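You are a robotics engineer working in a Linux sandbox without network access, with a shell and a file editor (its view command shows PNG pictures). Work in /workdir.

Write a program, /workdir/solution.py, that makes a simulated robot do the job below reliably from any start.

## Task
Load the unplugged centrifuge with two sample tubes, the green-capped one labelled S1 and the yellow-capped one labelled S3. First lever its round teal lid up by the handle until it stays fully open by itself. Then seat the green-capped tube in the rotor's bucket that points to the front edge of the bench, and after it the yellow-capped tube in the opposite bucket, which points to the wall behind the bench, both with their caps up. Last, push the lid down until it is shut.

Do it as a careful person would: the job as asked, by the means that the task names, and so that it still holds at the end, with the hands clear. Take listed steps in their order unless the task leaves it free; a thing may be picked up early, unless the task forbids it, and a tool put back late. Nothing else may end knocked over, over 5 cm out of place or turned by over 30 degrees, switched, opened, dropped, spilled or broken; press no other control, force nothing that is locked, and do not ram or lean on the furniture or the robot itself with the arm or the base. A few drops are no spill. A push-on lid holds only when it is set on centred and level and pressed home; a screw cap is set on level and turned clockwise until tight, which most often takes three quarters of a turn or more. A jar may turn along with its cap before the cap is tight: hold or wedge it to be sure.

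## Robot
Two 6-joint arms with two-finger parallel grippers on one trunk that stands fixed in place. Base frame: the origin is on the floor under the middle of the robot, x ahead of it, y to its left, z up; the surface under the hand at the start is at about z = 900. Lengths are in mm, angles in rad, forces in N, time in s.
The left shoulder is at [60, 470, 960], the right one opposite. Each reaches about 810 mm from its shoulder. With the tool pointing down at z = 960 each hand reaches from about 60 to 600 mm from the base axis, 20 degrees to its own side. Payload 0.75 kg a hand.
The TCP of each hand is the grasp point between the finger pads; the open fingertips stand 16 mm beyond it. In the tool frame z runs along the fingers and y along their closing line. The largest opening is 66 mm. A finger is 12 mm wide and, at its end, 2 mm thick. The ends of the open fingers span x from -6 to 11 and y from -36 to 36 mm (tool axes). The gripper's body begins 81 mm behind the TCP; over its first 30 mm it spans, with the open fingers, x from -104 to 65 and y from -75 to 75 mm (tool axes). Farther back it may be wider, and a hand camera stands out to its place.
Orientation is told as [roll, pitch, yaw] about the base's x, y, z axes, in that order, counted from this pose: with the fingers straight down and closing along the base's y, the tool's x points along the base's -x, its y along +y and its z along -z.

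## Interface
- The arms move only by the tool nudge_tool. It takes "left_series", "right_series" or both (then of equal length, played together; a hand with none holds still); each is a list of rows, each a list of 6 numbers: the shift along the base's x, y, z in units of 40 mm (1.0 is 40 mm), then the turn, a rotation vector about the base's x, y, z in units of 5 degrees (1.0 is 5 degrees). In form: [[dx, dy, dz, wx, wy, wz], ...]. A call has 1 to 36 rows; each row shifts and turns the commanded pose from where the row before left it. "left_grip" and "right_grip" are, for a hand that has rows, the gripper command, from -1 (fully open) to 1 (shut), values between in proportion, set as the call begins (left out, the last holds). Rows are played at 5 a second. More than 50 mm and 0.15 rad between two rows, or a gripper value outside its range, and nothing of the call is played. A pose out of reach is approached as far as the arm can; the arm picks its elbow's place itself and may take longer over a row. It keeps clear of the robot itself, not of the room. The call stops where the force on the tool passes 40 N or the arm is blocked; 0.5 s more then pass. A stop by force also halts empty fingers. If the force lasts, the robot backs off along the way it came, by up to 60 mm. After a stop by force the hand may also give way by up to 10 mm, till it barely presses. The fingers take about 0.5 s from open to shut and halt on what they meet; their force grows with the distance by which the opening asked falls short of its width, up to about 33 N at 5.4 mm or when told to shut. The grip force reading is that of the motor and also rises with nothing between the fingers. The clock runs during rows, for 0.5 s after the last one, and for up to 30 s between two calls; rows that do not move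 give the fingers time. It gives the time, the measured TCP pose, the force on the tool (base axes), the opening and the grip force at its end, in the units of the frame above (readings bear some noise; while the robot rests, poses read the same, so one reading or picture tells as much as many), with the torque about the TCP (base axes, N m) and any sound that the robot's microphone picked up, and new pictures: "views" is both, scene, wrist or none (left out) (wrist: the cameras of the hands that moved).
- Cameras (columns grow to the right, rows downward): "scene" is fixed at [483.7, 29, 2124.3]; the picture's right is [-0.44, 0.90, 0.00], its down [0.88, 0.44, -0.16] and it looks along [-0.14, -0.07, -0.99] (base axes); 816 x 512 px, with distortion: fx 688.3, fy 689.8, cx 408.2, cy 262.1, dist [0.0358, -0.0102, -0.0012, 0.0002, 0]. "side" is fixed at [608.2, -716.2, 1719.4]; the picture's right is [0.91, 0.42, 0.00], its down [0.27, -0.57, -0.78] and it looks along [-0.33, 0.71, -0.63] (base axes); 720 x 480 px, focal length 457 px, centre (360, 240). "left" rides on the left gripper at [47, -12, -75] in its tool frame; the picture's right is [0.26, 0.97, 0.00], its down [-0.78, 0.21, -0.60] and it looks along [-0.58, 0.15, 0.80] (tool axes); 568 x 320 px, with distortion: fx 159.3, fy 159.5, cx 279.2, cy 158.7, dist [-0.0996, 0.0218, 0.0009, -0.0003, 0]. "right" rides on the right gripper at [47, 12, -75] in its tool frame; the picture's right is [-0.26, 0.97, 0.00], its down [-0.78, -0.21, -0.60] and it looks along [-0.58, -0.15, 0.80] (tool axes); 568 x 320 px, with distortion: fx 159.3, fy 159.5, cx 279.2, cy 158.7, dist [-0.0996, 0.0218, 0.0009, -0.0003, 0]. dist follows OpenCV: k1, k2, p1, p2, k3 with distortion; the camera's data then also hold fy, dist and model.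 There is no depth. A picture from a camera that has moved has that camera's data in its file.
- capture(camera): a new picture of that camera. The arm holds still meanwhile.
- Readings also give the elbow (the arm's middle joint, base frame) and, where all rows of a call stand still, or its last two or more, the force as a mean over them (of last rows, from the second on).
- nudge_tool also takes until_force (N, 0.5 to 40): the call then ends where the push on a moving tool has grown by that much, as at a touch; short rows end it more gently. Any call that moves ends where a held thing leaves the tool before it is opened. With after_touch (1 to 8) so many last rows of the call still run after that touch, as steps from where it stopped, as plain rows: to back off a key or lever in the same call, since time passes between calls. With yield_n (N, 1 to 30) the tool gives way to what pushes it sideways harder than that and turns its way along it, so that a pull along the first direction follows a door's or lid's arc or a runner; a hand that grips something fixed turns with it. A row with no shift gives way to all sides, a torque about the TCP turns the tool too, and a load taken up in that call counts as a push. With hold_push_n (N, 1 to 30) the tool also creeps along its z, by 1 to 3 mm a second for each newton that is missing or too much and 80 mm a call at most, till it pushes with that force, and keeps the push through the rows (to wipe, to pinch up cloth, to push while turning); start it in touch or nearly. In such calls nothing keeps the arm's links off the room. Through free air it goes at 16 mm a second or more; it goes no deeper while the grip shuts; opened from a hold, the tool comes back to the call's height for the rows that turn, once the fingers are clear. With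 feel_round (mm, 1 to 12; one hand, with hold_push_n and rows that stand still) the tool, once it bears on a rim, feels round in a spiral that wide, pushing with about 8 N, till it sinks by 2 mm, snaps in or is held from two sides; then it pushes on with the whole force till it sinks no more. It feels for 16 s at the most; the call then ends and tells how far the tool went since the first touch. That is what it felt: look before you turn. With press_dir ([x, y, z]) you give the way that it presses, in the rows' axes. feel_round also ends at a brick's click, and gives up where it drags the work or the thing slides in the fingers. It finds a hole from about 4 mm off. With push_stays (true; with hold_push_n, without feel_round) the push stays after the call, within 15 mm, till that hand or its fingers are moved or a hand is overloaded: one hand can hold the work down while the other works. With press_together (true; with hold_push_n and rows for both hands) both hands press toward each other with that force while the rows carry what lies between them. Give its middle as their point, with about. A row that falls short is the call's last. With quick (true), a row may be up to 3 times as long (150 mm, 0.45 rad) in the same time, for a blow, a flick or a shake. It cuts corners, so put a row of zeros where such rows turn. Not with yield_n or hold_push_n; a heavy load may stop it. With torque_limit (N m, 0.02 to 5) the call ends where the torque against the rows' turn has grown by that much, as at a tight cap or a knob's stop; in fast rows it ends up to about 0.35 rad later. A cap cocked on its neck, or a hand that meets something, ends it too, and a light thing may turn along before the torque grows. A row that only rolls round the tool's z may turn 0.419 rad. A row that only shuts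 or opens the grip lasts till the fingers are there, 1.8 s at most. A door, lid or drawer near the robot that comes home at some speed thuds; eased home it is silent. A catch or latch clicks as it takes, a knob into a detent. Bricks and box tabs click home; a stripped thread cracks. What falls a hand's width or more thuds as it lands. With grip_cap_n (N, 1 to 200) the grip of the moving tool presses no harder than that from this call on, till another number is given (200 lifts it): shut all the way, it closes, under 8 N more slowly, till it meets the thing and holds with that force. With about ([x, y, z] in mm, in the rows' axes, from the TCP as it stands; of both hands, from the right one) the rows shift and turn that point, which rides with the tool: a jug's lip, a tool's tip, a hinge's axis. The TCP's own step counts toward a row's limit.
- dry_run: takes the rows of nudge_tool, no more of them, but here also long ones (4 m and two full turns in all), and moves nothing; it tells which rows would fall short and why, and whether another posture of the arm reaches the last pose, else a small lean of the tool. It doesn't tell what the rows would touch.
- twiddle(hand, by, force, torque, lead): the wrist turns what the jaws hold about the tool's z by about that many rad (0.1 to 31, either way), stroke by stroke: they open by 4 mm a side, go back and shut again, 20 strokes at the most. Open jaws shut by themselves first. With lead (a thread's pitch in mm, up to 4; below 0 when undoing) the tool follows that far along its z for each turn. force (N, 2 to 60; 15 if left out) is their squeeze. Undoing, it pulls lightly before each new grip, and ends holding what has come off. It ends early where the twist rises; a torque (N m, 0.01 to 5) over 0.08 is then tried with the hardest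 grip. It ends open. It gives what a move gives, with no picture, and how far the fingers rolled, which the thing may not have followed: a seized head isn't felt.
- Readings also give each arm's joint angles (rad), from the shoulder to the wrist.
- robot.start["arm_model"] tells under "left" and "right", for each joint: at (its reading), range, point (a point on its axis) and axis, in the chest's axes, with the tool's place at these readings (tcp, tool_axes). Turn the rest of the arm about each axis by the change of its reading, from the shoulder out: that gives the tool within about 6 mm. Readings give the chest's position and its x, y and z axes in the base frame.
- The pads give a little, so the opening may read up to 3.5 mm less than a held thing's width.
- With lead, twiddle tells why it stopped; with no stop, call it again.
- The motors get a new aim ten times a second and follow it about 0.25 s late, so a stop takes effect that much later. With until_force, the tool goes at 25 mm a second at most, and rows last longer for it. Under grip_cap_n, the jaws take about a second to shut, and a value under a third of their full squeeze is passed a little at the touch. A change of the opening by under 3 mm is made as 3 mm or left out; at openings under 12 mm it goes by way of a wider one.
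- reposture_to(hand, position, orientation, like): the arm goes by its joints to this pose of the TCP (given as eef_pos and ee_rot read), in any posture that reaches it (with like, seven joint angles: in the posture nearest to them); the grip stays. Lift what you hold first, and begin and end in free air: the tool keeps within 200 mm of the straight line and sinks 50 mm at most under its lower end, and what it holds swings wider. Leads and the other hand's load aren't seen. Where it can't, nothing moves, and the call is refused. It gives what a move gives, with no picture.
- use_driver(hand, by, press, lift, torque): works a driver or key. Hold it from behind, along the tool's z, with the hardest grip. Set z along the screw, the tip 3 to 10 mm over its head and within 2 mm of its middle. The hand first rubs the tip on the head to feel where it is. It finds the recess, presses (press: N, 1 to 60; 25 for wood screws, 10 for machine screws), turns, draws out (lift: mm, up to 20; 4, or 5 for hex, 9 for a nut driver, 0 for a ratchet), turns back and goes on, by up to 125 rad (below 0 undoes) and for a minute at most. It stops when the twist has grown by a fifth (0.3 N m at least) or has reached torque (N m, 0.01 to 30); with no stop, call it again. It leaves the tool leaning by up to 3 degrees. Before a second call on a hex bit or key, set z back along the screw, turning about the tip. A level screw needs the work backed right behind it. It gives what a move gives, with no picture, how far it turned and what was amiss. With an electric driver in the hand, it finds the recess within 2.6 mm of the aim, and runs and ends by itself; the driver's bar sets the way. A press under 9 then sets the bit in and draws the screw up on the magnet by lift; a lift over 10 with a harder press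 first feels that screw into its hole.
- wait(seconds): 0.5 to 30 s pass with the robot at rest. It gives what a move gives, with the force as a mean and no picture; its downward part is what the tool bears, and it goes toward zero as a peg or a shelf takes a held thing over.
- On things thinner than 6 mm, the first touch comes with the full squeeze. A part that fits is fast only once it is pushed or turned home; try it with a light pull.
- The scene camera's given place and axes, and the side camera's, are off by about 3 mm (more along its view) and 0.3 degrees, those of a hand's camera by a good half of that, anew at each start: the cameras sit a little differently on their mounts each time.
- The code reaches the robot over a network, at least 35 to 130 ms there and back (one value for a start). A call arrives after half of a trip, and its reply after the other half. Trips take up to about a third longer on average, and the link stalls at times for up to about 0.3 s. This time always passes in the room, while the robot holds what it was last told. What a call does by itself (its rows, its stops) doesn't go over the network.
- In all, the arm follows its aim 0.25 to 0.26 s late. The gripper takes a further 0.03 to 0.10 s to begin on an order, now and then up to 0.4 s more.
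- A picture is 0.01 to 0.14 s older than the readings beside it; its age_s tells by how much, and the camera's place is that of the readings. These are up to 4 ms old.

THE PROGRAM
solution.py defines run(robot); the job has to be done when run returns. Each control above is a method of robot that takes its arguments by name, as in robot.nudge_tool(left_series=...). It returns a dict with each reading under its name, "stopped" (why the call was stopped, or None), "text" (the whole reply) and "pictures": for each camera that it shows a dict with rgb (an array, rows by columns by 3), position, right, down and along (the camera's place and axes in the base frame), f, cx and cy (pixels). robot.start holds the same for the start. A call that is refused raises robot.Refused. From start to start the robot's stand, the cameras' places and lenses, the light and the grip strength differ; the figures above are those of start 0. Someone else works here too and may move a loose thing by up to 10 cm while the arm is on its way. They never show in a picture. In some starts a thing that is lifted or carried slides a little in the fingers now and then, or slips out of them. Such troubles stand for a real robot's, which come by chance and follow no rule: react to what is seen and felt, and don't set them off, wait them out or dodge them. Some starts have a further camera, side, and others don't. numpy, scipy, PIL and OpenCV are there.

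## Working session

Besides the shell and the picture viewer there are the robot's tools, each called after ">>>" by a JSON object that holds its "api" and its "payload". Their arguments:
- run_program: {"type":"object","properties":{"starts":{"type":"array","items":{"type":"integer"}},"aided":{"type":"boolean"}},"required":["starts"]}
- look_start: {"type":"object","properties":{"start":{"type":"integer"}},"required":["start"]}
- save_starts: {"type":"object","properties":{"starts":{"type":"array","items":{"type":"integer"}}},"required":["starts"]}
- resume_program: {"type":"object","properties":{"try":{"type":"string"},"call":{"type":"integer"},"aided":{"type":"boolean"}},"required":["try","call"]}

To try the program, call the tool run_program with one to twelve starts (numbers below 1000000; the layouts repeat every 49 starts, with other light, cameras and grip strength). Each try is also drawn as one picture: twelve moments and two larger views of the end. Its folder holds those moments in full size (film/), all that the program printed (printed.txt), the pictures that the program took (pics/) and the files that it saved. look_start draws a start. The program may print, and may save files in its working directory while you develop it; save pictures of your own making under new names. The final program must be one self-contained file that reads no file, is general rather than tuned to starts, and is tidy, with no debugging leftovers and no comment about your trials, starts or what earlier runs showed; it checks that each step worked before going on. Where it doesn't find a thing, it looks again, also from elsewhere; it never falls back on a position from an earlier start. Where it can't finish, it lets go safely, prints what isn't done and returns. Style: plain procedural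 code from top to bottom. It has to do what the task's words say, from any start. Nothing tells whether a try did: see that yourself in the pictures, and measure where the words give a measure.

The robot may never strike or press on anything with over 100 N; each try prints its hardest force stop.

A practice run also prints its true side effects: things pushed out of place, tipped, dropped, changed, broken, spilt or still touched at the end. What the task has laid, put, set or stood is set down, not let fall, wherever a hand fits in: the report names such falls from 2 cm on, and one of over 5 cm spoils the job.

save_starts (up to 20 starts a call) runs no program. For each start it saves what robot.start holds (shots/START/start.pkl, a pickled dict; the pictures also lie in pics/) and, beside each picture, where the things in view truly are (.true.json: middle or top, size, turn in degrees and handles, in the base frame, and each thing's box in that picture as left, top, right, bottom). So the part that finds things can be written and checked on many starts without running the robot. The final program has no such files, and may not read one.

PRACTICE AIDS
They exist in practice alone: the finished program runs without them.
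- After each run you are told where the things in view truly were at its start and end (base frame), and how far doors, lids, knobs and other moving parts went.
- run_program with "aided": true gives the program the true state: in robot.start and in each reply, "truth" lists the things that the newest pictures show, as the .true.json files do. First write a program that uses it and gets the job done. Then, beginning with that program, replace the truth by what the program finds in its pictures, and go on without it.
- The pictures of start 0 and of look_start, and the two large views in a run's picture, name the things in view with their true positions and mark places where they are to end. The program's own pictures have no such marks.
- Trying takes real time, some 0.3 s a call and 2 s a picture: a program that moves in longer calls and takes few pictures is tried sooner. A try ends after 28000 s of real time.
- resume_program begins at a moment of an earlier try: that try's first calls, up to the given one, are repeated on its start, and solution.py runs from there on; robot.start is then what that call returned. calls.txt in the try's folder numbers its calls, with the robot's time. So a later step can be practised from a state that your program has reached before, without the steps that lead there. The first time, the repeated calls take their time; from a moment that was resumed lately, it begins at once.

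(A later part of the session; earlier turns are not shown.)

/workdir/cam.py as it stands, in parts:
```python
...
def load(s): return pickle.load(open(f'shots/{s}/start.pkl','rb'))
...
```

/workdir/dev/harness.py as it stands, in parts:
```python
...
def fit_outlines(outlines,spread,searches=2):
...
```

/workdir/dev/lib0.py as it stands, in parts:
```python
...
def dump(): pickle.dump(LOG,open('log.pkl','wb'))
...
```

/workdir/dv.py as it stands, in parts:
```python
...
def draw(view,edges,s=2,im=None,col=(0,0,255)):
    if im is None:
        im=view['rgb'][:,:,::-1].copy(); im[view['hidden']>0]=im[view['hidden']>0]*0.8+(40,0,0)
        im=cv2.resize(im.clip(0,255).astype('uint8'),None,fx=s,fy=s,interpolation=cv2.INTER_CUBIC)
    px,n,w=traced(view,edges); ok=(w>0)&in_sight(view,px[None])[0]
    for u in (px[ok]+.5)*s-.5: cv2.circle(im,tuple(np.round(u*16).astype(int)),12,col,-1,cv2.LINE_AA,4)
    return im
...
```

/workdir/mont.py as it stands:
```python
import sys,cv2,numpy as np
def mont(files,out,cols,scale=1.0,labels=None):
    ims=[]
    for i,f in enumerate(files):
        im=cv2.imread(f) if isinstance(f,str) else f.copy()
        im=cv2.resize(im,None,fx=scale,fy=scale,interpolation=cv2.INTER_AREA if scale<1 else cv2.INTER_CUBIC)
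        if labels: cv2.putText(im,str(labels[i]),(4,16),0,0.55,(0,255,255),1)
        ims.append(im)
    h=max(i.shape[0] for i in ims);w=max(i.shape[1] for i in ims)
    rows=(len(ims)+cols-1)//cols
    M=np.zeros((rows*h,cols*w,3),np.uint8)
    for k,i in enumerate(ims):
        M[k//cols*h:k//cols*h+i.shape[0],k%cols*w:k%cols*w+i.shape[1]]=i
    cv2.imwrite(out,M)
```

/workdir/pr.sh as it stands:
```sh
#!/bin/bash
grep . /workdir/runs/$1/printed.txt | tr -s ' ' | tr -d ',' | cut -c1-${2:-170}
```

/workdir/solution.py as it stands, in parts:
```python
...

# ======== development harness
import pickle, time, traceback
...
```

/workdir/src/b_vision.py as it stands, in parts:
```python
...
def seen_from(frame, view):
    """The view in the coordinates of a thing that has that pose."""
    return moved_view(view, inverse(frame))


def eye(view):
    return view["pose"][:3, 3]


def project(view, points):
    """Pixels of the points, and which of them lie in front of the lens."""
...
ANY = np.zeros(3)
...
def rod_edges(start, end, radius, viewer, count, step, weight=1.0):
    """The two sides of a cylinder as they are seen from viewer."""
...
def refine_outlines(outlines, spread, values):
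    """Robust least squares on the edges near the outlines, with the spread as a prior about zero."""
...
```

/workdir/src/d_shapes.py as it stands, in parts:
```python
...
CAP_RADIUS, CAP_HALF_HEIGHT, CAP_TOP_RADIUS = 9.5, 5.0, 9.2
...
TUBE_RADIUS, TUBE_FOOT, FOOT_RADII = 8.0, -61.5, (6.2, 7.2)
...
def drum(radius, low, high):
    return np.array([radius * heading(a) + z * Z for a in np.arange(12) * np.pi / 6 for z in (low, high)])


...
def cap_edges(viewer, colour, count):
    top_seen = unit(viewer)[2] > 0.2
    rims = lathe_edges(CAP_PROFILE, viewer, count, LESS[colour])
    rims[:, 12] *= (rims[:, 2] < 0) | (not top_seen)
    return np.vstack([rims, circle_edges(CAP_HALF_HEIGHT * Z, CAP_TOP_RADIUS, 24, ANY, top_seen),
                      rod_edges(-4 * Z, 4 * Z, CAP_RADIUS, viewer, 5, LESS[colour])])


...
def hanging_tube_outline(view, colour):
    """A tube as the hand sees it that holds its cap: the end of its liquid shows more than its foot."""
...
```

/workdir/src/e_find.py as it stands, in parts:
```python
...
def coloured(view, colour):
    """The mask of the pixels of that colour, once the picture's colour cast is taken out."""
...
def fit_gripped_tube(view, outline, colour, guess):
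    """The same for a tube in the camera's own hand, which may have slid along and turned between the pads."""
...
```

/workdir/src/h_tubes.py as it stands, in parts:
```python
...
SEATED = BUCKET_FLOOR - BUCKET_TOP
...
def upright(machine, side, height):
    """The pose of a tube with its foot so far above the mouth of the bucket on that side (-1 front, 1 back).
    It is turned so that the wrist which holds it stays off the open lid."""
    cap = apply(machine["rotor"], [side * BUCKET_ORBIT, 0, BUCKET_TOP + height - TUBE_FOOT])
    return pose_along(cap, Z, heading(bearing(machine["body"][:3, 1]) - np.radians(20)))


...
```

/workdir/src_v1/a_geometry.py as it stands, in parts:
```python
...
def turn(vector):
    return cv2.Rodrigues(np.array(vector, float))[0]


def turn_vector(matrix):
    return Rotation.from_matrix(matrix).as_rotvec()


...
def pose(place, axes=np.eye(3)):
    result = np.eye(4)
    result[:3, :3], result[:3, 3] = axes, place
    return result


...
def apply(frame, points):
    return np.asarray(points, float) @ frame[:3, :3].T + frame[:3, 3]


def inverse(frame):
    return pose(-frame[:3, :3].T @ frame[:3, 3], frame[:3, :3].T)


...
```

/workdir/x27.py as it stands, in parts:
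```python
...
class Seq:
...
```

>>> {"api": "run_program", "payload": {"starts": [24,14,29,50]}}

```text
start 24: the program ran to its end; ended at 70 s after 33 calls; force stops 6, the hardest at 40 N; side effects: none; picture: runs/029_start24/film.png
truly, at the start (base frame, mm): centrifuge lid middle [540.0, 51.0, 1063.0], turned to -0.0 degrees (shut 0.0, open 100.0); sample tube middle [522.0, -200.0, 938.0], turned -90.0 degrees; sample tube middle [522.0, -320.0, 938.0], turned -90.0 degrees; notebook cover middle [490.0, 500.0, 912.0], turned to -0.0 degrees (shut 0.0, open 175.0); notebook middle [490.0, 500.0, 905.0], turned -90.0 degrees; tube cap middle [493.0, -320.0, 938.0], turned -90.0 degrees; bench centrifuge cord middle [557.0, 328.0, 911.0]; tube cap middle [493.0, -200.0, 938.0], turned -90.0 degrees; tube stand middle [540.0, -260.0, 915.0], turned -90.0 degrees; marker pen middle [650.0, 500.0, 909.0], turned -90.0 degrees
truly, at the end (base frame, mm): centrifuge lid middle [540.0, 213.0, 1187.0], turned to 100.0 degrees (shut 0.0, open 100.0); sample tube middle [522.0, -200.0, 938.0], turned -90.0 degrees; left centrifuge bucket top [485.0, 50.0, 980.0], turned 0.0 degrees; sample tube middle [522.0, -320.0, 938.0], turned -90.0 degrees; right centrifuge bucket top [595.0, 50.0, 980.0], turned 0.0 degrees; centrifuge rotor middle [540.0, 50.0, 994.0], turned to -0.0 degrees (shut 0.0, open 360.0); bench centrifuge middle [540.0, 52.0, 976.0], turned 0.0 degrees; tube cap middle [493.0, -320.0, 938.0], turned -90.0 degrees; centrifuge start button middle [570.0, -82.0, 942.0], slid to -0.0 (shut 0.0, open 3.0); centrifuge stop button middle [598.0, -82.0, 942.0], slid to -0.0 (shut 0.0, open 3.0); tube cap middle [493.0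, -200.0, 938.0], turned -90.0 degrees; centrifuge mains switch middle [635.0, -84.0, 941.0], turned to -12.0 degrees (shut -12.0, open 12.0); tube stand middle [540.0, -260.0, 915.0], turned -90.0 degrees
truly, parts that move: centrifuge lid turns from 0 (shut) to 100 (open) degrees: -0 at the start, -0 to 100 on the way, 100 at the end; notebook cover turns from 0 (shut) to 175 (open) degrees: -0 at the start, -0 to -0 on the way, -0 at the end; centrifuge rotor turns from 0 (shut) to 360 (open) degrees: -0 at the start, -0 to -0 on the way, -0 at the end; centrifuge start button slides from 0 (shut) to 3 (open) mm: -0 at the start, -0 to -0 on the way, -0 at the end; centrifuge stop button slides from 0 (shut) to 3 (open) mm: -0 at the start, -0 to -0 on the way, -0 at the end; centrifuge mains switch turns from -12 (shut) to 12 (open) degrees: -12 at the start, -12 to -12 on the way, -12 at the end

start 14: the program ran to its end; ended at 68 s after 29 calls; force stops 0; side effects: none; picture: runs/029_start14/film.png
truly, at the start (base frame, mm): centrifuge lid middle [540.0, 51.0, 1063.0], turned to -0.0 degrees (shut 0.0, open 100.0); sample tube middle [522.0, -200.0, 938.0], turned -90.0 degrees; left centrifuge bucket top [485.0, 50.0, 980.0], turned 0.0 degrees; sample tube middle [522.0, -320.0, 938.0], turned -90.0 degrees; notebook cover middle [490.0, 500.0, 912.0], turned to -0.0 degrees (shut 0.0, open 175.0); notebook middle [490.0, 500.0, 905.0], turned -90.0 degrees; tube cap middle [493.0, -320.0, 938.0], turned -90.0 degrees; bench centrifuge cord middle [557.0, 328.0, 911.0]; tube cap middle [493.0, -200.0, 938.0], turned -90.0 degrees; tube stand middle [540.0, -260.0, 915.0], turned -90.0 degrees; marker pen middle [650.0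, 500.0, 909.0], turned -90.0 degrees
truly, at the end (base frame, mm): centrifuge lid middle [540.0, 213.0, 1187.0], turned to 99.9 degrees (shut 0.0, open 100.0); sample tube middle [522.0, -200.0, 938.0], turned -90.0 degrees; left centrifuge bucket top [485.0, 50.0, 980.0], turned 0.0 degrees; sample tube middle [522.0, -320.0, 938.0], turned -90.0 degrees; right centrifuge bucket top [595.0, 50.0, 980.0], turned 0.0 degrees; centrifuge rotor middle [540.0, 50.0, 994.0], turned to 0.0 degrees (shut 0.0, open 360.0); bench centrifuge middle [540.0, 52.0, 976.0], turned 0.0 degrees; centrifuge start button middle [570.0, -82.0, 942.0], slid to -0.0 (shut 0.0, open 3.0); tube cap middle [493.0, -320.0, 938.0], turned -90.0 degrees; centrifuge stop button middle [598.0, -82.0, 942.0], slid to -0.0 (shut 0.0, open 3.0); tube cap middle [493.0, -200.0, 938.0], turned -90.0 degrees; centrifuge mains switch middle [635.0, -84.0, 941.0], turned to -12.0 degrees (shut -12.0, open 12.0); tube stand middle [540.0, -260.0, 915.0], turned -90.0 degrees; bench centrifuge cord middle [557.0, 328.0, 911.0]
truly, parts that move: centrifuge lid turns from 0 (shut) to 100 (open) degrees: -0 at the start, -0 to 100 on the way, 99.9 at the end; notebook cover turns from 0 (shut) to 175 (open) degrees: -0 at the start, -0 to -0 on the way, -0 at the end; centrifuge rotor turns from 0 (shut) to 360 (open) degrees: -0 at the start, -0 to -0 on the way, 0 at the end; centrifuge start button slides from 0 (shut) to 3 (open) mm: -0 at the start, -0 to -0 on the way, -0 at the end; centrifuge stop button slides from 0 (shut) to 3 (open) mm: -0 at the start, -0 to -0 on the way, -0 at the end; centrifuge mains switch turns from -12 (shut) to 12 (open) degrees: -12 at the start, -12 to -12 on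 the way, -12 at the end

start 29: the program ran to its end; ended at 71 s after 30 calls; force stops 0; side effects: none; picture: runs/029_start29/film.png
truly, at the start (base frame, mm): centrifuge lid middle [540.0, 51.0, 1063.0], turned to -0.0 degrees (shut 0.0, open 100.0); sample tube middle [522.0, -200.0, 938.0], turned -90.0 degrees; sample tube middle [522.0, -320.0, 938.0], turned -90.0 degrees; notebook cover middle [490.0, 500.0, 912.0], turned to -0.0 degrees (shut 0.0, open 175.0); notebook middle [490.0, 500.0, 905.0], turned -90.0 degrees; tube cap middle [493.0, -320.0, 938.0], turned -90.0 degrees; bench centrifuge cord middle [557.0, 328.0, 911.0]; tube cap middle [493.0, -200.0, 938.0], turned -90.0 degrees; tube stand middle [540.0, -260.0, 915.0], turned -90.0 degrees; marker pen middle [650.0, 500.0, 909.0], turned -90.0 degrees
truly, at the end (base frame, mm): centrifuge lid middle [540.0, 213.0, 1187.0], turned to 100.0 degrees (shut 0.0, open 100.0); sample tube middle [522.0, -200.0, 938.0], turned -90.0 degrees; left centrifuge bucket top [485.0, 50.0, 980.0], turned 0.0 degrees; sample tube middle [522.0, -320.0, 938.0], turned -90.0 degrees; right centrifuge bucket top [595.0, 50.0, 980.0], turned 0.0 degrees; centrifuge rotor middle [540.0, 50.0, 994.0], turned to -0.0 degrees (shut 0.0, open 360.0); bench centrifuge middle [540.0, 52.0, 976.0], turned 0.0 degrees; centrifuge start button middle [570.0, -82.0, 942.0], slid to -0.0 (shut 0.0, open 3.0); tube cap middle [493.0, -320.0, 938.0], turned -90.0 degrees; centrifuge stop button middle [598.0, -82.0, 942.0], slid to -0.0 (shut 0.0, open 3.0); tube cap middle [493.0, -200.0, 938.0], turned -90.0 degrees; centrifuge mains switch middle [635.0, -84.0, 941.0], turned to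 -12.0 degrees (shut -12.0, open 12.0); tube stand middle [540.0, -260.0, 915.0], turned -90.0 degrees; bench centrifuge cord middle [557.0, 328.0, 911.0]
truly, parts that move: centrifuge lid turns from 0 (shut) to 100 (open) degrees: -0 at the start, -0 to 100 on the way, 100 at the end; notebook cover turns from 0 (shut) to 175 (open) degrees: -0 at the start, -0 to -0 on the way, -0 at the end; centrifuge rotor turns from 0 (shut) to 360 (open) degrees: -0 at the start, -0 to -0 on the way, -0 at the end; centrifuge start button slides from 0 (shut) to 3 (open) mm: -0 at the start, -0 to -0 on the way, -0 at the end; centrifuge stop button slides from 0 (shut) to 3 (open) mm: -0 at the start, -0 to -0 on the way, -0 at the end; centrifuge mains switch turns from -12 (shut) to 12 (open) degrees: -12 at the start, -12 to -12 on the way, -12 at the end

start 50: the program ran to its end; ended at 65 s after 26 calls; force stops 0; side effects: none; picture: runs/029_start50/film.png
truly, at the start (base frame, mm): centrifuge lid middle [590.0, 101.0, 1063.0], turned to -0.0 degrees (shut 0.0, open 100.0); sample tube middle [572.0, -150.0, 938.0], turned -90.0 degrees; sample tube middle [572.0, -270.0, 938.0], turned -90.0 degrees; notebook cover middle [540.0, 550.0, 912.0], turned to -0.0 degrees (shut 0.0, open 175.0); notebook middle [540.0, 550.0, 905.0], turned -90.0 degrees; tube cap middle [543.0, -270.0, 938.0], turned -90.0 degrees; bench centrifuge cord middle [607.0, 378.0, 911.0]
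truly, at the end (base frame, mm): centrifuge lid middle [590.0, 263.0, 1187.0], turned to 100.0 degrees (shut 0.0, open 100.0); sample tube middle [572.0, -150.0, 938.0], turned -90.0 degrees; left centrifuge bucket top [535.0, 100.0, 980.0], turned 0.0 degrees; sample tube middle [572.0, -270.0, 938.0], turned -90.0 degrees; right centrifuge bucket top [645.0, 100.0, 980.0], turned 0.0 degrees; centrifuge rotor middle [590.0, 100.0, 994.0], turned to -0.0 degrees (shut 0.0, open 360.0); bench centrifuge middle [590.0, 102.0, 976.0], turned 0.0 degrees; centrifuge start button middle [620.0, -32.0, 942.0], slid to -0.0 (shut 0.0, open 3.0); centrifuge stop button middle [648.0, -32.0, 942.0], slid to -0.0 (shut 0.0, open 3.0); tube cap middle [543.0, -150.0, 938.0], turned -90.0 degrees; centrifuge mains switch middle [685.0, -34.0, 941.0], turned to -12.0 degrees (shut -12.0, open 12.0); tube cap middle [543.0, -270.0, 938.0], turned -90.0 degrees; tube stand middle [590.0, -210.0, 915.0], turned -90.0 degrees
truly, parts that move: centrifuge lid turns from 0 (shut) to 100 (open) degrees: -0 at the start, -0 to 100 on the way, 100 at the end; notebook cover turns from 0 (shut) to 175 (open) degrees: -0 at the start, -0 to -0 on the way, -0 at the end; centrifuge rotor turns from 0 (shut) to 360 (open) degrees: -0 at the start, -0 to -0 on the way, -0 at the end; centrifuge start button slides from 0 (shut) to 3 (open) mm: -0 at the start, -0 to -0 on the way, -0 at the end; centrifuge stop button slides from 0 (shut) to 3 (open) mm: -0 at the start, -0 to -0 on the way, -0 at the end; centrifuge mains switch turns from -12 (shut) to 12 (open) degrees: -12 at the start, -12 to -12 on the way, -12 at the end
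```

```bash
cd /workdir && cat x40.py; cat dv.py; cat x27.py
```

```text
from dv import *
ims=[];lab=[]
for r in('023_start55','023_start27','023_start52'):
    R=Replay(r);txt=open(R.d+'printed.txt').read()
    caps=[(e[0],e[2]['camera']) for e in R.log if e[1]=='capture']
    k=[i for i in range(1,len(caps)) if caps[i][1]=='scene' and caps[i-1][1]=='left' and caps[i][0]>50][0]
    B=find_centrifuge(make_view(R.start['pictures']['scene']))
    v=make_view(loadpic(R.file(caps[k][0],'scene')));u=project(v,apply(B,[-55,0,141]))[0][0].astype(int)
    def both(v,sl,s):
        im=v['rgb'][:,:,::-1].astype('uint8');m=coloured(v,'green')
        a=cv2.resize(im[sl],None,fx=s,fy=s,interpolation=cv2.INTER_NEAREST);mm=cv2.resize(m[sl].astype('uint8'),None,fx=s,fy=s,interpolation=cv2.INTER_NEAREST)
        cv2.drawContours(a,cv2.findContours(mm,cv2.RETR_LIST,cv2.CHAIN_APPROX_NONE)[0],-1,(0,0,255),1);return a
    ims.append(both(v,np.s_[u[1]-20:u[1]+20,u[0]-20:u[0]+20],8));lab.append(r);print(v['rgb'][u[1],u[0]])
    v=make_view(loadpic(R.file(caps[k-1][0],'left')));ims.append(both(v,np.s_[0:160,210:370],2));lab.append('')
mont(ims[::2]+ims[1::2],'m.png',3,1,lab[::2]+lab[1::2])
import glob,os,sys,json,pickle,time

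for f in sorted(glob.glob('/workdir/src/*.py')): exec(compile(open(f).read(),f,'exec'))
from mont import mont
from cam import loadpic,load,centre,STARTS
def draw(view,edges,s=2,im=None,col=(0,0,255)):
    if im is None:
        im=view['rgb'][:,:,::-1].copy(); im[view['hidden']>0]=im[view['hidden']>0]*0.8+(40,0,0)
        im=cv2.resize(im.clip(0,255).astype('uint8'),None,fx=s,fy=s,interpolation=cv2.INTER_CUBIC)
    px,n,w=traced(view,edges); ok=(w>0)&in_sight(view,px[None])[0]
    for u in (px[ok]+.5)*s-.5: cv2.circle(im,tuple(np.round(u*16).astype(int)),12,col,-1,cv2.LINE_AA,4)
    return im
class Replay:
    def __init__(s,run):
        s.d=f'/workdir/runs/{run}/';s.log=pickle.load(open(s.d+'log.pkl','rb'))
        s.start=dict(s.log[0][3]);s.start['pictures']={c:loadpic(s.d+f'pics/000_{c}.png') for c in('left','right','scene')}
        s.n=0
    def file(s,n,cam): return sorted(glob.glob(s.d+f'pics/*_{cam}.png'))[s.pics(cam).index(n)]
    def capture(s,camera): return {'pictures':{camera:loadpic(s.file(s.n,camera))}}
    def pics(s,cam): return [0]+[e[0] for e in s.log if e[1]=='capture' and e[2]['camera']==cam]
    def look(s,arm,n):
        s.n=n
        for e in s.log:
            if e[0]<n and 'left_eef_pos' in e[3]: rep=e[3]
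        take_reading(arm,rep);return look(arm)
# replays v1 on logs, recording tube fits
import glob,sys,pickle,json,numpy as np
from multiprocessing import Pool
from cam import loadpic
class Seq:
    class Refused(Exception): pass
    def __init__(s,run):
        s.d=f'/workdir/runs/{run}/';s.log=pickle.load(open(s.d+'log.pkl','rb'))
        s.start=dict(s.log[0][3]);s.files={c:sorted(glob.glob(s.d+f'pics/*_{c}.png')) for c in('left','right','scene','side')}
        s.start['pictures']={c:loadpic(f.pop(0)) for c,f in s.files.items() if f};s.n=0
    def nudge_tool(s,**k): s.n+=1;assert s.log[s.n][1]=='nudge_tool',s.n;return s.log[s.n][3]
    def capture(s,camera):
        s.n+=1;assert s.log[s.n][1]=='capture',s.n
        return dict(s.log[s.n][3],pictures={camera:loadpic(s.files[camera].pop(0))})
def one(run):
    G={}
    for f in sorted(glob.glob('src_v1/*.py')): exec(compile(''.join(l for l in open(f) if not l.lstrip().startswith('DBG')),f,'exec'),G)
    R=Seq(run);out=[];st={}
    import inspect
    def wrap(name):
        f=G[name]
        def g(view,guess,*a):
            r=f(view,guess,*a);who=inspect.stack()[1].function
            if view['rgb'].shape[0]==320: out.append(dict(run=run,n=R.n,who=who,name=name,view=dict(view,rgb=view['rgb'].astype('uint8')),guess=guess,args=a,res=r,colour=st['c'],stand=st['s'],truth=R.log[R.n][3].get('truth'),poses={k:v['pose'].copy() for k,v in st['arms'].items()},rotor=st['m']['rotor']))
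            return r
        G[name]=g
    wrap('fit_lying_tube');wrap('fit_held_tube')
    f0=G['survey_tube']
    def sv(arm,c): st['c']=c;r=f0(arm,c);st['s']=r[1];return r
    G['survey_tube']=sv
    f1=G['load_tube']
    def lt(r,l,m,*a): st['arms']={'r':r,'l':l};st['m']=m;return f1(r,l,m,*a)
    G['load_tube']=lt
    try: G['run'](R)
    except Exception as e: print(run,'diverged',repr(e))
    return out
if __name__=='__main__':
    runs=[d.split('/')[-1] for d in sorted(glob.glob('runs/019_*'))]
    with Pool(2) as p: A=sum(p.map(one,runs),[])
    pickle.dump(A,open('fits.pkl','wb'));print(len(A))
```

```bash
cd /workdir && for s in 24 14 29; do echo == $s; ./pr.sh 029_start$s 160 | grep -v 'fit\[' | grep -v believe | sed 's/(left hand).*//' | head -26; done
```

```text
== 24
[12] aim 2.9 lid 1.3 l t 21.2 [ 517.7 -28.2 1109.5] F [ 14. -28. 4.] gap 9.8 q [0.86 0.6 0.85 -0.26 0.72 1.34]
[13] aim 5.7 lid 1.4 l t 22.6 [ 517.8 -28. 1109.9] F [ 18. -36. 2.] gap 9.8 q [0.85 0.6 0.85 -0.25 0.72 1.33]
 [14] t=23.7 stopped in row 3 
[14] aim 1.5 lid 1.5 l t 23.7 [ 517.7 -27.8 1110.3] F [-17. 20. -14.] gap 9.8 q [0.85 0.6 0.86 -0.23 0.71 1.33]
[15] aim 4.4 lid 4.2 l t 25.2 [ 519.8 -25.9 1120.8] F [-13. 4. -19.] gap 9.8 q [0.85 0.6 0.83 -0.22 0.73 1.3]
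 [16] t=26.7 stopped in row 4 
[16] aim 5.3 lid 5.3 l t 26.7 [ 523.3 -24.6 1124.8] F [-16. 19. -14.] gap 9.8 q [0.83 0.59 0.83 -0.2 0.71 1.3]
 [17] t=28.2 stopped in row 6 
[17] aim 6.3 lid 6.3 l t 28.2 [ 525.7 -23.8 1128.6] F [-15. 18. -14.] gap 9.8 q [0.83 0.59 0.84 -0.19 0.68 1.3]
 [18] t=30.2 stopped in row 7 
[18] aim 13.6 lid 13.6 l t 30.2 [ 529.2 -13.6 1155.8] F [-15. 18. -14.] gap 9.8 q [0.81 0.54 0.86 -0.17 0.64 1.31]
[19] aim 27.3 lid 35.1 l t 33.5 [ 535.3 36.3 1224.5] F [ 24. -25. 8.] gap 9.8 q [0.71 0.35 1.08 0.09 0.38 1.26]
[20] aim 54.6 lid 60.4 l t 39.1 [ 532.9 121.8 1278.2] F [ 24. -14. 4.] gap 9.8 q [0.53 0.14 1.32 0.95 0.28 0.62]
[22] aim 89.0 lid 93.4 l t 46.1 [ 530.2 244.5 1286.2] F [ 37. -10. 8.] gap 9.8 q [0.22 -0.04 1.58 1.64 0.54 0.07]
 [23] t=48.5 stopped in row 2 
[24] aim 91.8 lid 94.5 l t 48.5 [ 530. 248.3 1285.2] F [-4. 2. -3.] gap 9.8 q [0.22 -0.05 1.59 1.65 0.54 0.06]
 [25] t=51.3 stopped in row 4 
[26] aim 96.4 lid 99.4 l t 51.3 [ 527. 266.4 1279.9] F [-8. 4. -7.] gap 9.8 q [0.16 -0.06 1.64 1.72 0.61 -0.0]
True 100.05630179710603
real 117 calls 33
== 14
[11] aim 2.9 lid 2.2 l t 20.4 [ 528.1 -33.5 1112.4] F [-18. 10. -19.] gap 9.8 q [0.88 0.59 0.87 -0.33 0.69 1.4]
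[12] aim 5.7 lid 5.4 l t 21.8 [ 528.4 -30.5 1124.7] F [ -7. -5. -11.] gap 9.8 q [0.87 0.59 0.84 -0.31 0.71 1.38]
[13] aim 11.5 lid 12.0 l t 23.7 [ 528.8 -21.5 1149.3] F [ 7. -23. 3.] gap 9.8 q [0.85 0.52 0.9 -0.26 0.63 1.4]
[14] aim 22.9 lid 23.7 l t 26.7 [ 529.5 1.5 1189.1] F [ 5. -22. 2.] gap 9.8 q [0.79 0.4 1.05 -0.1 0.45 1.39]
[15] aim 45.8 lid 47.5 l t 31.7 [ 529.7 69.4 1252.8] F [ 7. -16. 2.] gap 9.8 q [0.66 0.2 1.29 0.7 0.23 0.82]
[16] aim 80.2 lid 80.9 l t 38.7 [ 529.2 196.8 1288.1] F [ 18. -11. 8.] gap 9.8 q [0.36 -0.02 1.53 1.51 0.45 0.15]
[18] aim 94.7 lid 94.9 l t 42.1 [ 529.1 252.4 1280. ] F [23. -7. 10.] gap 9.8 q [0.21 -0.07 1.66 1.74 0.61 -0.03]
[20] aim 97.6 lid 98.5 l t 44.8 [ 528.8 266.6 1275.6] F [28. -5. 10.] gap 9.8 q [0.18 -0.09 1.7 1.78 0.63 -0.07]
[22] aim 99.1 lid 99.8 l t 47.4 [ 528.7 271.6 1274. ] F [25. -7. 10.] gap 9.8 q [0.16 -0.09 1.71 1.8 0.66 -0.08]
True 99.95483957677042
real 110 calls 29
== 29
[10] aim 2.9 lid 2.5 l t 19.7 [ 524. -34.5 1113.6] F [ -9. -1. -13.] gap 9.8 q [0.91 0.56 0.92 -0.41 0.62 1.48]
[11] aim 5.7 lid 6.6 l t 21.2 [ 524.6 -30.1 1129.2] F [ 9. -25. 4.] gap 9.8 q [0.9 0.54 0.9 -0.39 0.63 1.47]
[12] aim 11.5 lid 12.2 l t 23.2 [ 525.2 -22.1 1149.6] F [ -0. -14. -3.] gap 9.8 q [0.88 0.49 0.96 -0.33 0.55 1.48]
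[13] aim 22.9 lid 23.7 l t 26.3 [ 526.2 0.9 1188.3] F [ 4. -22. 0.] gap 9.8 q [0.82 0.37 1.1 -0.19 0.37 1.48]
[14] aim 45.8 lid 47.9 l t 31.4 [ 528.2 70.9 1251.2] F [ 6. -12. -3.] gap 9.8 q [0.68 0.17 1.33 0.74 0.15 0.79]
[15] aim 80.2 lid 82.0 l t 38.5 [ 527.7 199.6 1284.5] F [ 22. -11. 7.] gap 9.8 q [0.38 -0.05 1.58 1.58 0.4 0.08]
[17] aim 93.6 lid 93.0 l t 41.8 [ 526.4 250. 1277.4] F [25. -9. 6.] gap 9.8 q [0.24 -0.1 1.69 1.77 0.55 -0.06]
[19] aim 96.5 lid 95.5 l t 44.7 [ 526.4 260. 1274.5] F [26. -7. 8.] gap 9.8 q [0.21 -0.1 1.72 1.81 0.59 -0.09]
[21] aim 99.3 lid 98.0 l t 47.7 [ 526.2 270.4 1271.1] F [27. -6. 9.] gap 9.8 q [0.18 -0.11 1.74 1.82 0.63 -0.1]
[23] aim 101.3 lid 99.7 l t 50.4 [ 526.3 277.3 1268.5] F [25. -6. 10.] gap 9.8 q [0.16 -0.11 1.75 1.85 0.65 -0.13]
True 99.72337399047932
real 121 calls 30
```

```bash
cd /workdir && cat > rp.py <<'E'
# replays a run with its own solution.py, recording calls of chosen functions
import glob,sys,pickle,copy,io,contextlib,numpy as np
from multiprocessing import Pool
from x27 import Seq
def small(x):
    if isinstance(x,dict):
        if 'rgb' in x: return dict(x,rgb=x['rgb'].astype('uint8'))
        return {k:small(v) for k,v in x.items() if k!='robot'}
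    if callable(x): return x.__name__
    return copy.deepcopy(x)
def one(job):
    run,names=job
    src=open(f'runs/{run}/solution.py').read().split('# ======== development')[0]
    G={};exec(compile(''.join(l for l in src.splitlines(True) if not l.lstrip().startswith('DBG')),run,'exec'),G)
    R=Seq(run);out=[]
    def wrap(name):
        f=G[name]
        def g(*a):
            args=[small(x) for x in a];r=f(*a)
            out.append(dict(run=run,n=R.n,who=sys._getframe(1).f_code.co_name,name=name,args=args,res=small(r)));return r
        G[name]=g
    for n in names: wrap(n)
    try:
        with contextlib.redirect_stdout(io.StringIO()): G['run'](R)
    except Exception as e: print(run,'diverged',repr(e))
    return out
if __name__=='__main__':
    runs=[d.split('/')[-1] for p in sys.argv[1].split(',') for d in sorted(glob.glob(f'runs/{p}*'))]
    with Pool(2) as p: A=sum(p.map(one,[(r,sys.argv[3:]) for r in runs],1),[])
    pickle.dump(A,open(sys.argv[2],'wb'));print(len(A))
E
export OMP_NUM_THREADS=1 OPENBLAS_NUM_THREADS=1; time python rp.py 023 r23.pkl tube_seated check_hold inside_bucket
```

```text
184
real	3m40.685s
user	6m36.295s
sys	0m9.551s
```

```bash
cd /workdir && cat > x43.py <<'E'
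from dv import *
np.set_printoptions(precision=1,suppress=True,linewidth=200)
A=[a for a in pickle.load(open('r23.pkl','rb')) if a['name']=='tube_seated']
def standing_tube_outline(view,colour):
    return view,np.vstack([cap_edges(eye(view),colour,24),rod_edges(-8*Z,-28*Z,TUBE_RADIUS,eye(view),6,ANY)])
def test(view,machine,side,colour):
    seat=upright(machine,side,SEATED)
    f=fit_outlines(lambda v:[standing_tube_outline(seen_from(pose(v)@seat,view),colour)],[3,3,3],2)
    at=pose(f['values'])@seat
    ring=apply(at,drum(CAP_RADIUS,-5,5));hull=np.zeros(view['hidden'].shape,np.uint8);cv2.fillConvexPoly(hull,cv2.convexHull(np.round(project(view,ring)[0]).astype(np.int32)),1)
    return f,(coloured(view,colour)[hull>0]).mean(),at
ims=[]
for a in A:
    view,machine,tube=a['args'];view['rgb']=view['rgb'].astype('float32')
    f,c,at=test(view,machine,tube['side'],tube['colour']);g,d,_=test(view,machine,-tube['side'],tube['colour'])
    m2=dict(machine,rotor=machine['rotor']@pose(0,turn(np.pi/2*Z)));h,e,_=test(view,m2,tube['side'],tube['colour'])
    print(a['run'][9:],tube['colour'][0],'W' if view['rgb'].shape[0]==320 else 'S','%.2f %.2f'%(f['share'],c),f['values'],'| neg %.2f %.2f  %.2f %.2f'%(g['share'],d,h['share'],e))
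    im=draw(*standing_tube_outline(seen_from(at,view),tube['colour']),s=3);u=(project(view,at[:3,3])[0][0]*3).astype(int)
    ims.append(cv2.getRectSubPix(im,(160,160),(float(u[0]),float(u[1]))))
mont(ims,'m.png',8,1,['']*len(ims))
E
python x43.py
```

```text
25 g W 0.53 0.34 [ 2.6 -0.6 -3. ] | neg 0.18 0.00  0.17 0.00
25 g S 0.61 0.82 [-1.3  0.9 -0.3] | neg 0.31 0.00  0.37 0.00
25 y W 0.66 0.54 [ 2.6 -0.6 -1.6] | neg 0.00 nan  0.00 nan
25 y S 0.72 1.00 [ 0.9 -0.6  0.4] | neg 0.49 0.00  0.35 0.00
26 g W 0.53 0.36 [ 3.2 -0.5 -3. ] | neg 0.15 0.00  0.14 0.00
26 g S 0.56 0.79 [-0.4  0.3 -0.1] | neg 0.38 0.00  0.35 0.00
26 y W 0.70 0.62 [ 1.9  1.1 -0.3] | neg 0.00 nan  0.00 nan
26 y S 0.67 1.00 [ 1.3  1.8 -0.1] | neg 0.41 0.00  0.31 0.00
27 g W 0.52 0.34 [ 2.2 -0.2 -2.9] | neg 0.12 0.00  0.14 0.00
27 g S 0.64 0.72 [-1.3  0.4 -0.6] | neg 0.35 0.00  0.36 0.00
27 y W 0.74 0.51 [ 1.9  1.  -1. ] | neg 0.00 nan  0.00 nan
27 y S 0.66 1.00 [0.6 1.5 0.3] | neg 0.54 0.00  0.24 0.00
28 g W 0.48 0.31 [ 1.9  0.6 -2.4] | neg 0.13 0.00  0.16 0.00
28 g S 0.69 0.86 [-1.9  0.2 -0.3] | neg 0.50 0.00  0.52 0.00
28 y W 0.68 0.55 [ 1.  -1.6 -0.4] | neg 0.00 nan  0.00 nan
28 y S 0.73 1.00 [ 1.5  0.9 -0.2] | neg 0.44 0.00  0.43 0.00
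29 g W 0.51 0.53 [ 1.4 -0.8 -0.8] | neg 0.16 0.00  0.15 0.00
29 g S 0.67 0.83 [-0.8  0.1 -0.1] | neg 0.40 0.00  0.37 0.00
29 y W 0.69 0.54 [1.4 0.9 0.1] | neg 0.00 nan  0.00 nan
29 y S 0.55 1.00 [-0.   0.6  0.6] | neg 0.50 0.00  0.39 0.00
52 g W 0.51 0.34 [ 2.6  0.6 -2.2] | neg 0.14 0.00  0.16 0.00
52 g S 0.61 0.78 [-0.6  1.4 -0.4] | neg 0.29 0.00  0.26 0.00
52 y W 0.74 0.73 [ 1.8  0.8 -1.5] | neg 0.00 nan  0.00 nan
52 y S 0.76 1.00 [1.1 0.4 0.1] | neg 0.50 0.00  0.36 0.00
55 g W 0.54 0.32 [ 3.4 -0.1 -2.8] | neg 0.16 0.00  0.15 0.00
55 g S 0.40 0.27 [-0.4 -0.3 -0.1] | neg 0.30 0.00  0.23 0.00
68 g W 0.50 0.36 [ 2.6 -0.3 -2.1] | neg 0.17 0.00  0.13 0.00
68 g S 0.60 0.70 [ 1.   0.6 -0. ] | neg 0.27 0.00  0.20 0.00
68 y W 0.70 0.59 [ 1.4  0.7 -1.3] | neg 0.00 nan  0.00 nan
68 y S 0.73 1.00 [0.6 2.9 0.5] | neg 0.42 0.00  0.26 0.00/workdir/x43.py:11: RuntimeWarning: Mean of empty slice.
  return f,(coloured(view,colour)[hull>0]).mean(),at
numpy/_core/_methods.py:144: RuntimeWarning: invalid value encountered in scalar divide
  ret = ret.dtype.type(ret / rcount)
```

View /workdir/m.png

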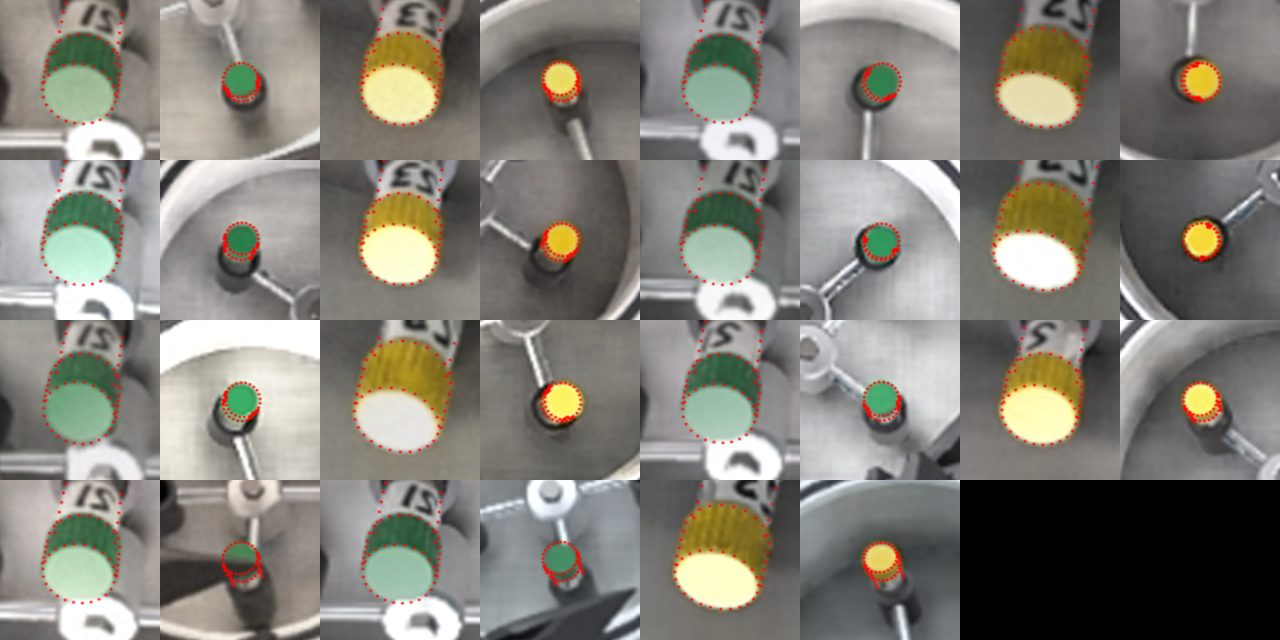

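```bash
cd /workdir && cat > x44.py <<'E'
from dv import *
np.set_printoptions(precision=1,suppress=True,linewidth=200)
A=pickle.load(open('r23.pkl','rb'))
prev=None
for a in A:
    if a['name']=='check_hold' and a['who']=='inside_bucket': prev=a
    if a['name']=='inside_bucket':
        arm,view,_,tube=prev['args'];view['rgb']=view['rgb'].astype('float32');machine=a['args'][1]
        hold,share=fit_gripped_tube(view,hanging_tube_outline,tube['colour'],arm['hold'])
        mouth=upright(machine,tube['side'],TUBE_FOOT)[:3,3]
        f=refine_outlines(lambda v:[hanging_tube_outline(seen_from(arm['hold']@pose(v[:3],turn([v[3],v[4],0])),view),tube['colour'])],np.array([2,2,2,.04,.04]),np.zeros(5))
        d=inverse(arm['hold'])@hold
        print(a['run'][9:],tube['colour'][0],'%.2f old %.2f'%(share,f['share']),'foot',(apply(arm['pose']@hold,TUBE_FOOT*Z)-mouth),'mouth',apply(arm['pose']@hold,(TUBE_FOOT-SEATED)*Z)-mouth,np.degrees(turn_vector(d[:3,:3]))[:2],arm['opening'])
print()
# changes of the hold between successive looks by hangs_well
import collections
D=collections.defaultdict(list)
for a,b in zip(A,A[1:]):
    if a['name']==b['name']=='check_hold' and a['who']=='hangs_well' and b['who'] in('hangs_well','inside_bucket','hand_back'):
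        h=b['args'][0]['hold'];D[a['run'][9:],a['args'][3]['colour'][0]].append('%.1f'%np.degrees(np.arctan2(-h[0,2],-h[2,2]))+('*' if b['who']=='hand_back' else ''))
for k,v in D.items(): print(*k,*v)
E
python x44.py
```

```text
25 g 0.69 old 0.69 foot [ -1.8   0.4 -26.5] mouth [-1.7  0.8  5. ] [-0.  1.] 18.0
25 y 0.82 old 0.80 foot [ -2.1   0.2 -28.4] mouth [-1.8  0.2  3.1] [-0.2  1.1] 18.0
26 g 0.65 old 0.65 foot [ -0.4   1.5 -27.2] mouth [0.  1.1 4.3] [0.1 0.4] 18.2
26 y 0.71 old 0.62 foot [  8.6  -1.7 -26.9] mouth [ 3.6 -0.7  4.2] [  0.9 -10.6] 17.8
27 g 0.70 old 0.66 foot [ -3.3   1.  -29.7] mouth [-2.9  1.   1.8] [0.4 1.2] 18.1
27 y 0.91 old 0.90 foot [ -1.1   1.2 -28.7] mouth [-0.6  1.1  2.8] [-0.1  0.6] 18.1
28 g 0.61 old 0.59 foot [ -0.6   0.7 -28.6] mouth [-0.1  0.5  2.9] [0.3 0.8] 17.9
28 y 0.59 old 0.56 foot [ -0.3  -1.2 -31. ] mouth [ 0.  -1.   0.5] [-0.7  0.3] 17.9
29 g 0.72 old 0.69 foot [ -2.3  -0.1 -30.6] mouth [-1.4 -0.6  0.8] [0.1 1.1] 18.1
29 y 0.67 old 0.64 foot [  9.9  -2.  -23.4] mouth [ 4.1 -0.5  7.6] [  1.  -12.2] 17.8
52 g 0.74 old 0.73 foot [ -1.8   2.5 -28.6] mouth [-1.4  2.   2.9] [0.9 1.1] 17.8
52 y 0.85 old 0.85 foot [ -1.1   1.  -30.4] mouth [-0.3  0.6  1.1] [0.  0.9] 17.8
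55 g 0.76 old 0.74 foot [ -0.9  -0.2 -28.4] mouth [-0.8  0.   3.1] [0.  0.6] 18.2
68 g 0.72 old 0.72 foot [ -0.8   0.1 -26.7] mouth [-0.  -0.2  4.8] [-0.2  0.8] 17.9
68 y 0.71 old 0.71 foot [ -1.    0.6 -29.7] mouth [-0.1 -0.   1.8] [ 0.3 -0.1] 18.1

25 g 37.8 37.6 44.0* 37.1 36.8 36.9
25 y 38.1 37.8 37.8
26 g 38.3 37.5 38.0
26 y 54.4 54.3 54.5
27 g 37.6 37.4 37.5
27 y 38.1 38.0 38.0
28 g 38.0 37.9 37.7 37.3
28 y 56.0 55.9 55.9 55.5 55.6
29 g 38.3 38.1 37.8
29 y 56.5 56.6 56.4
52 g 38.0 37.9 37.8
52 y 39.1 39.2 38.9
55 g 37.1 36.7 36.5
68 g 37.4 37.1 37.1
68 y 55.3 55.8 55.9 55.9
```

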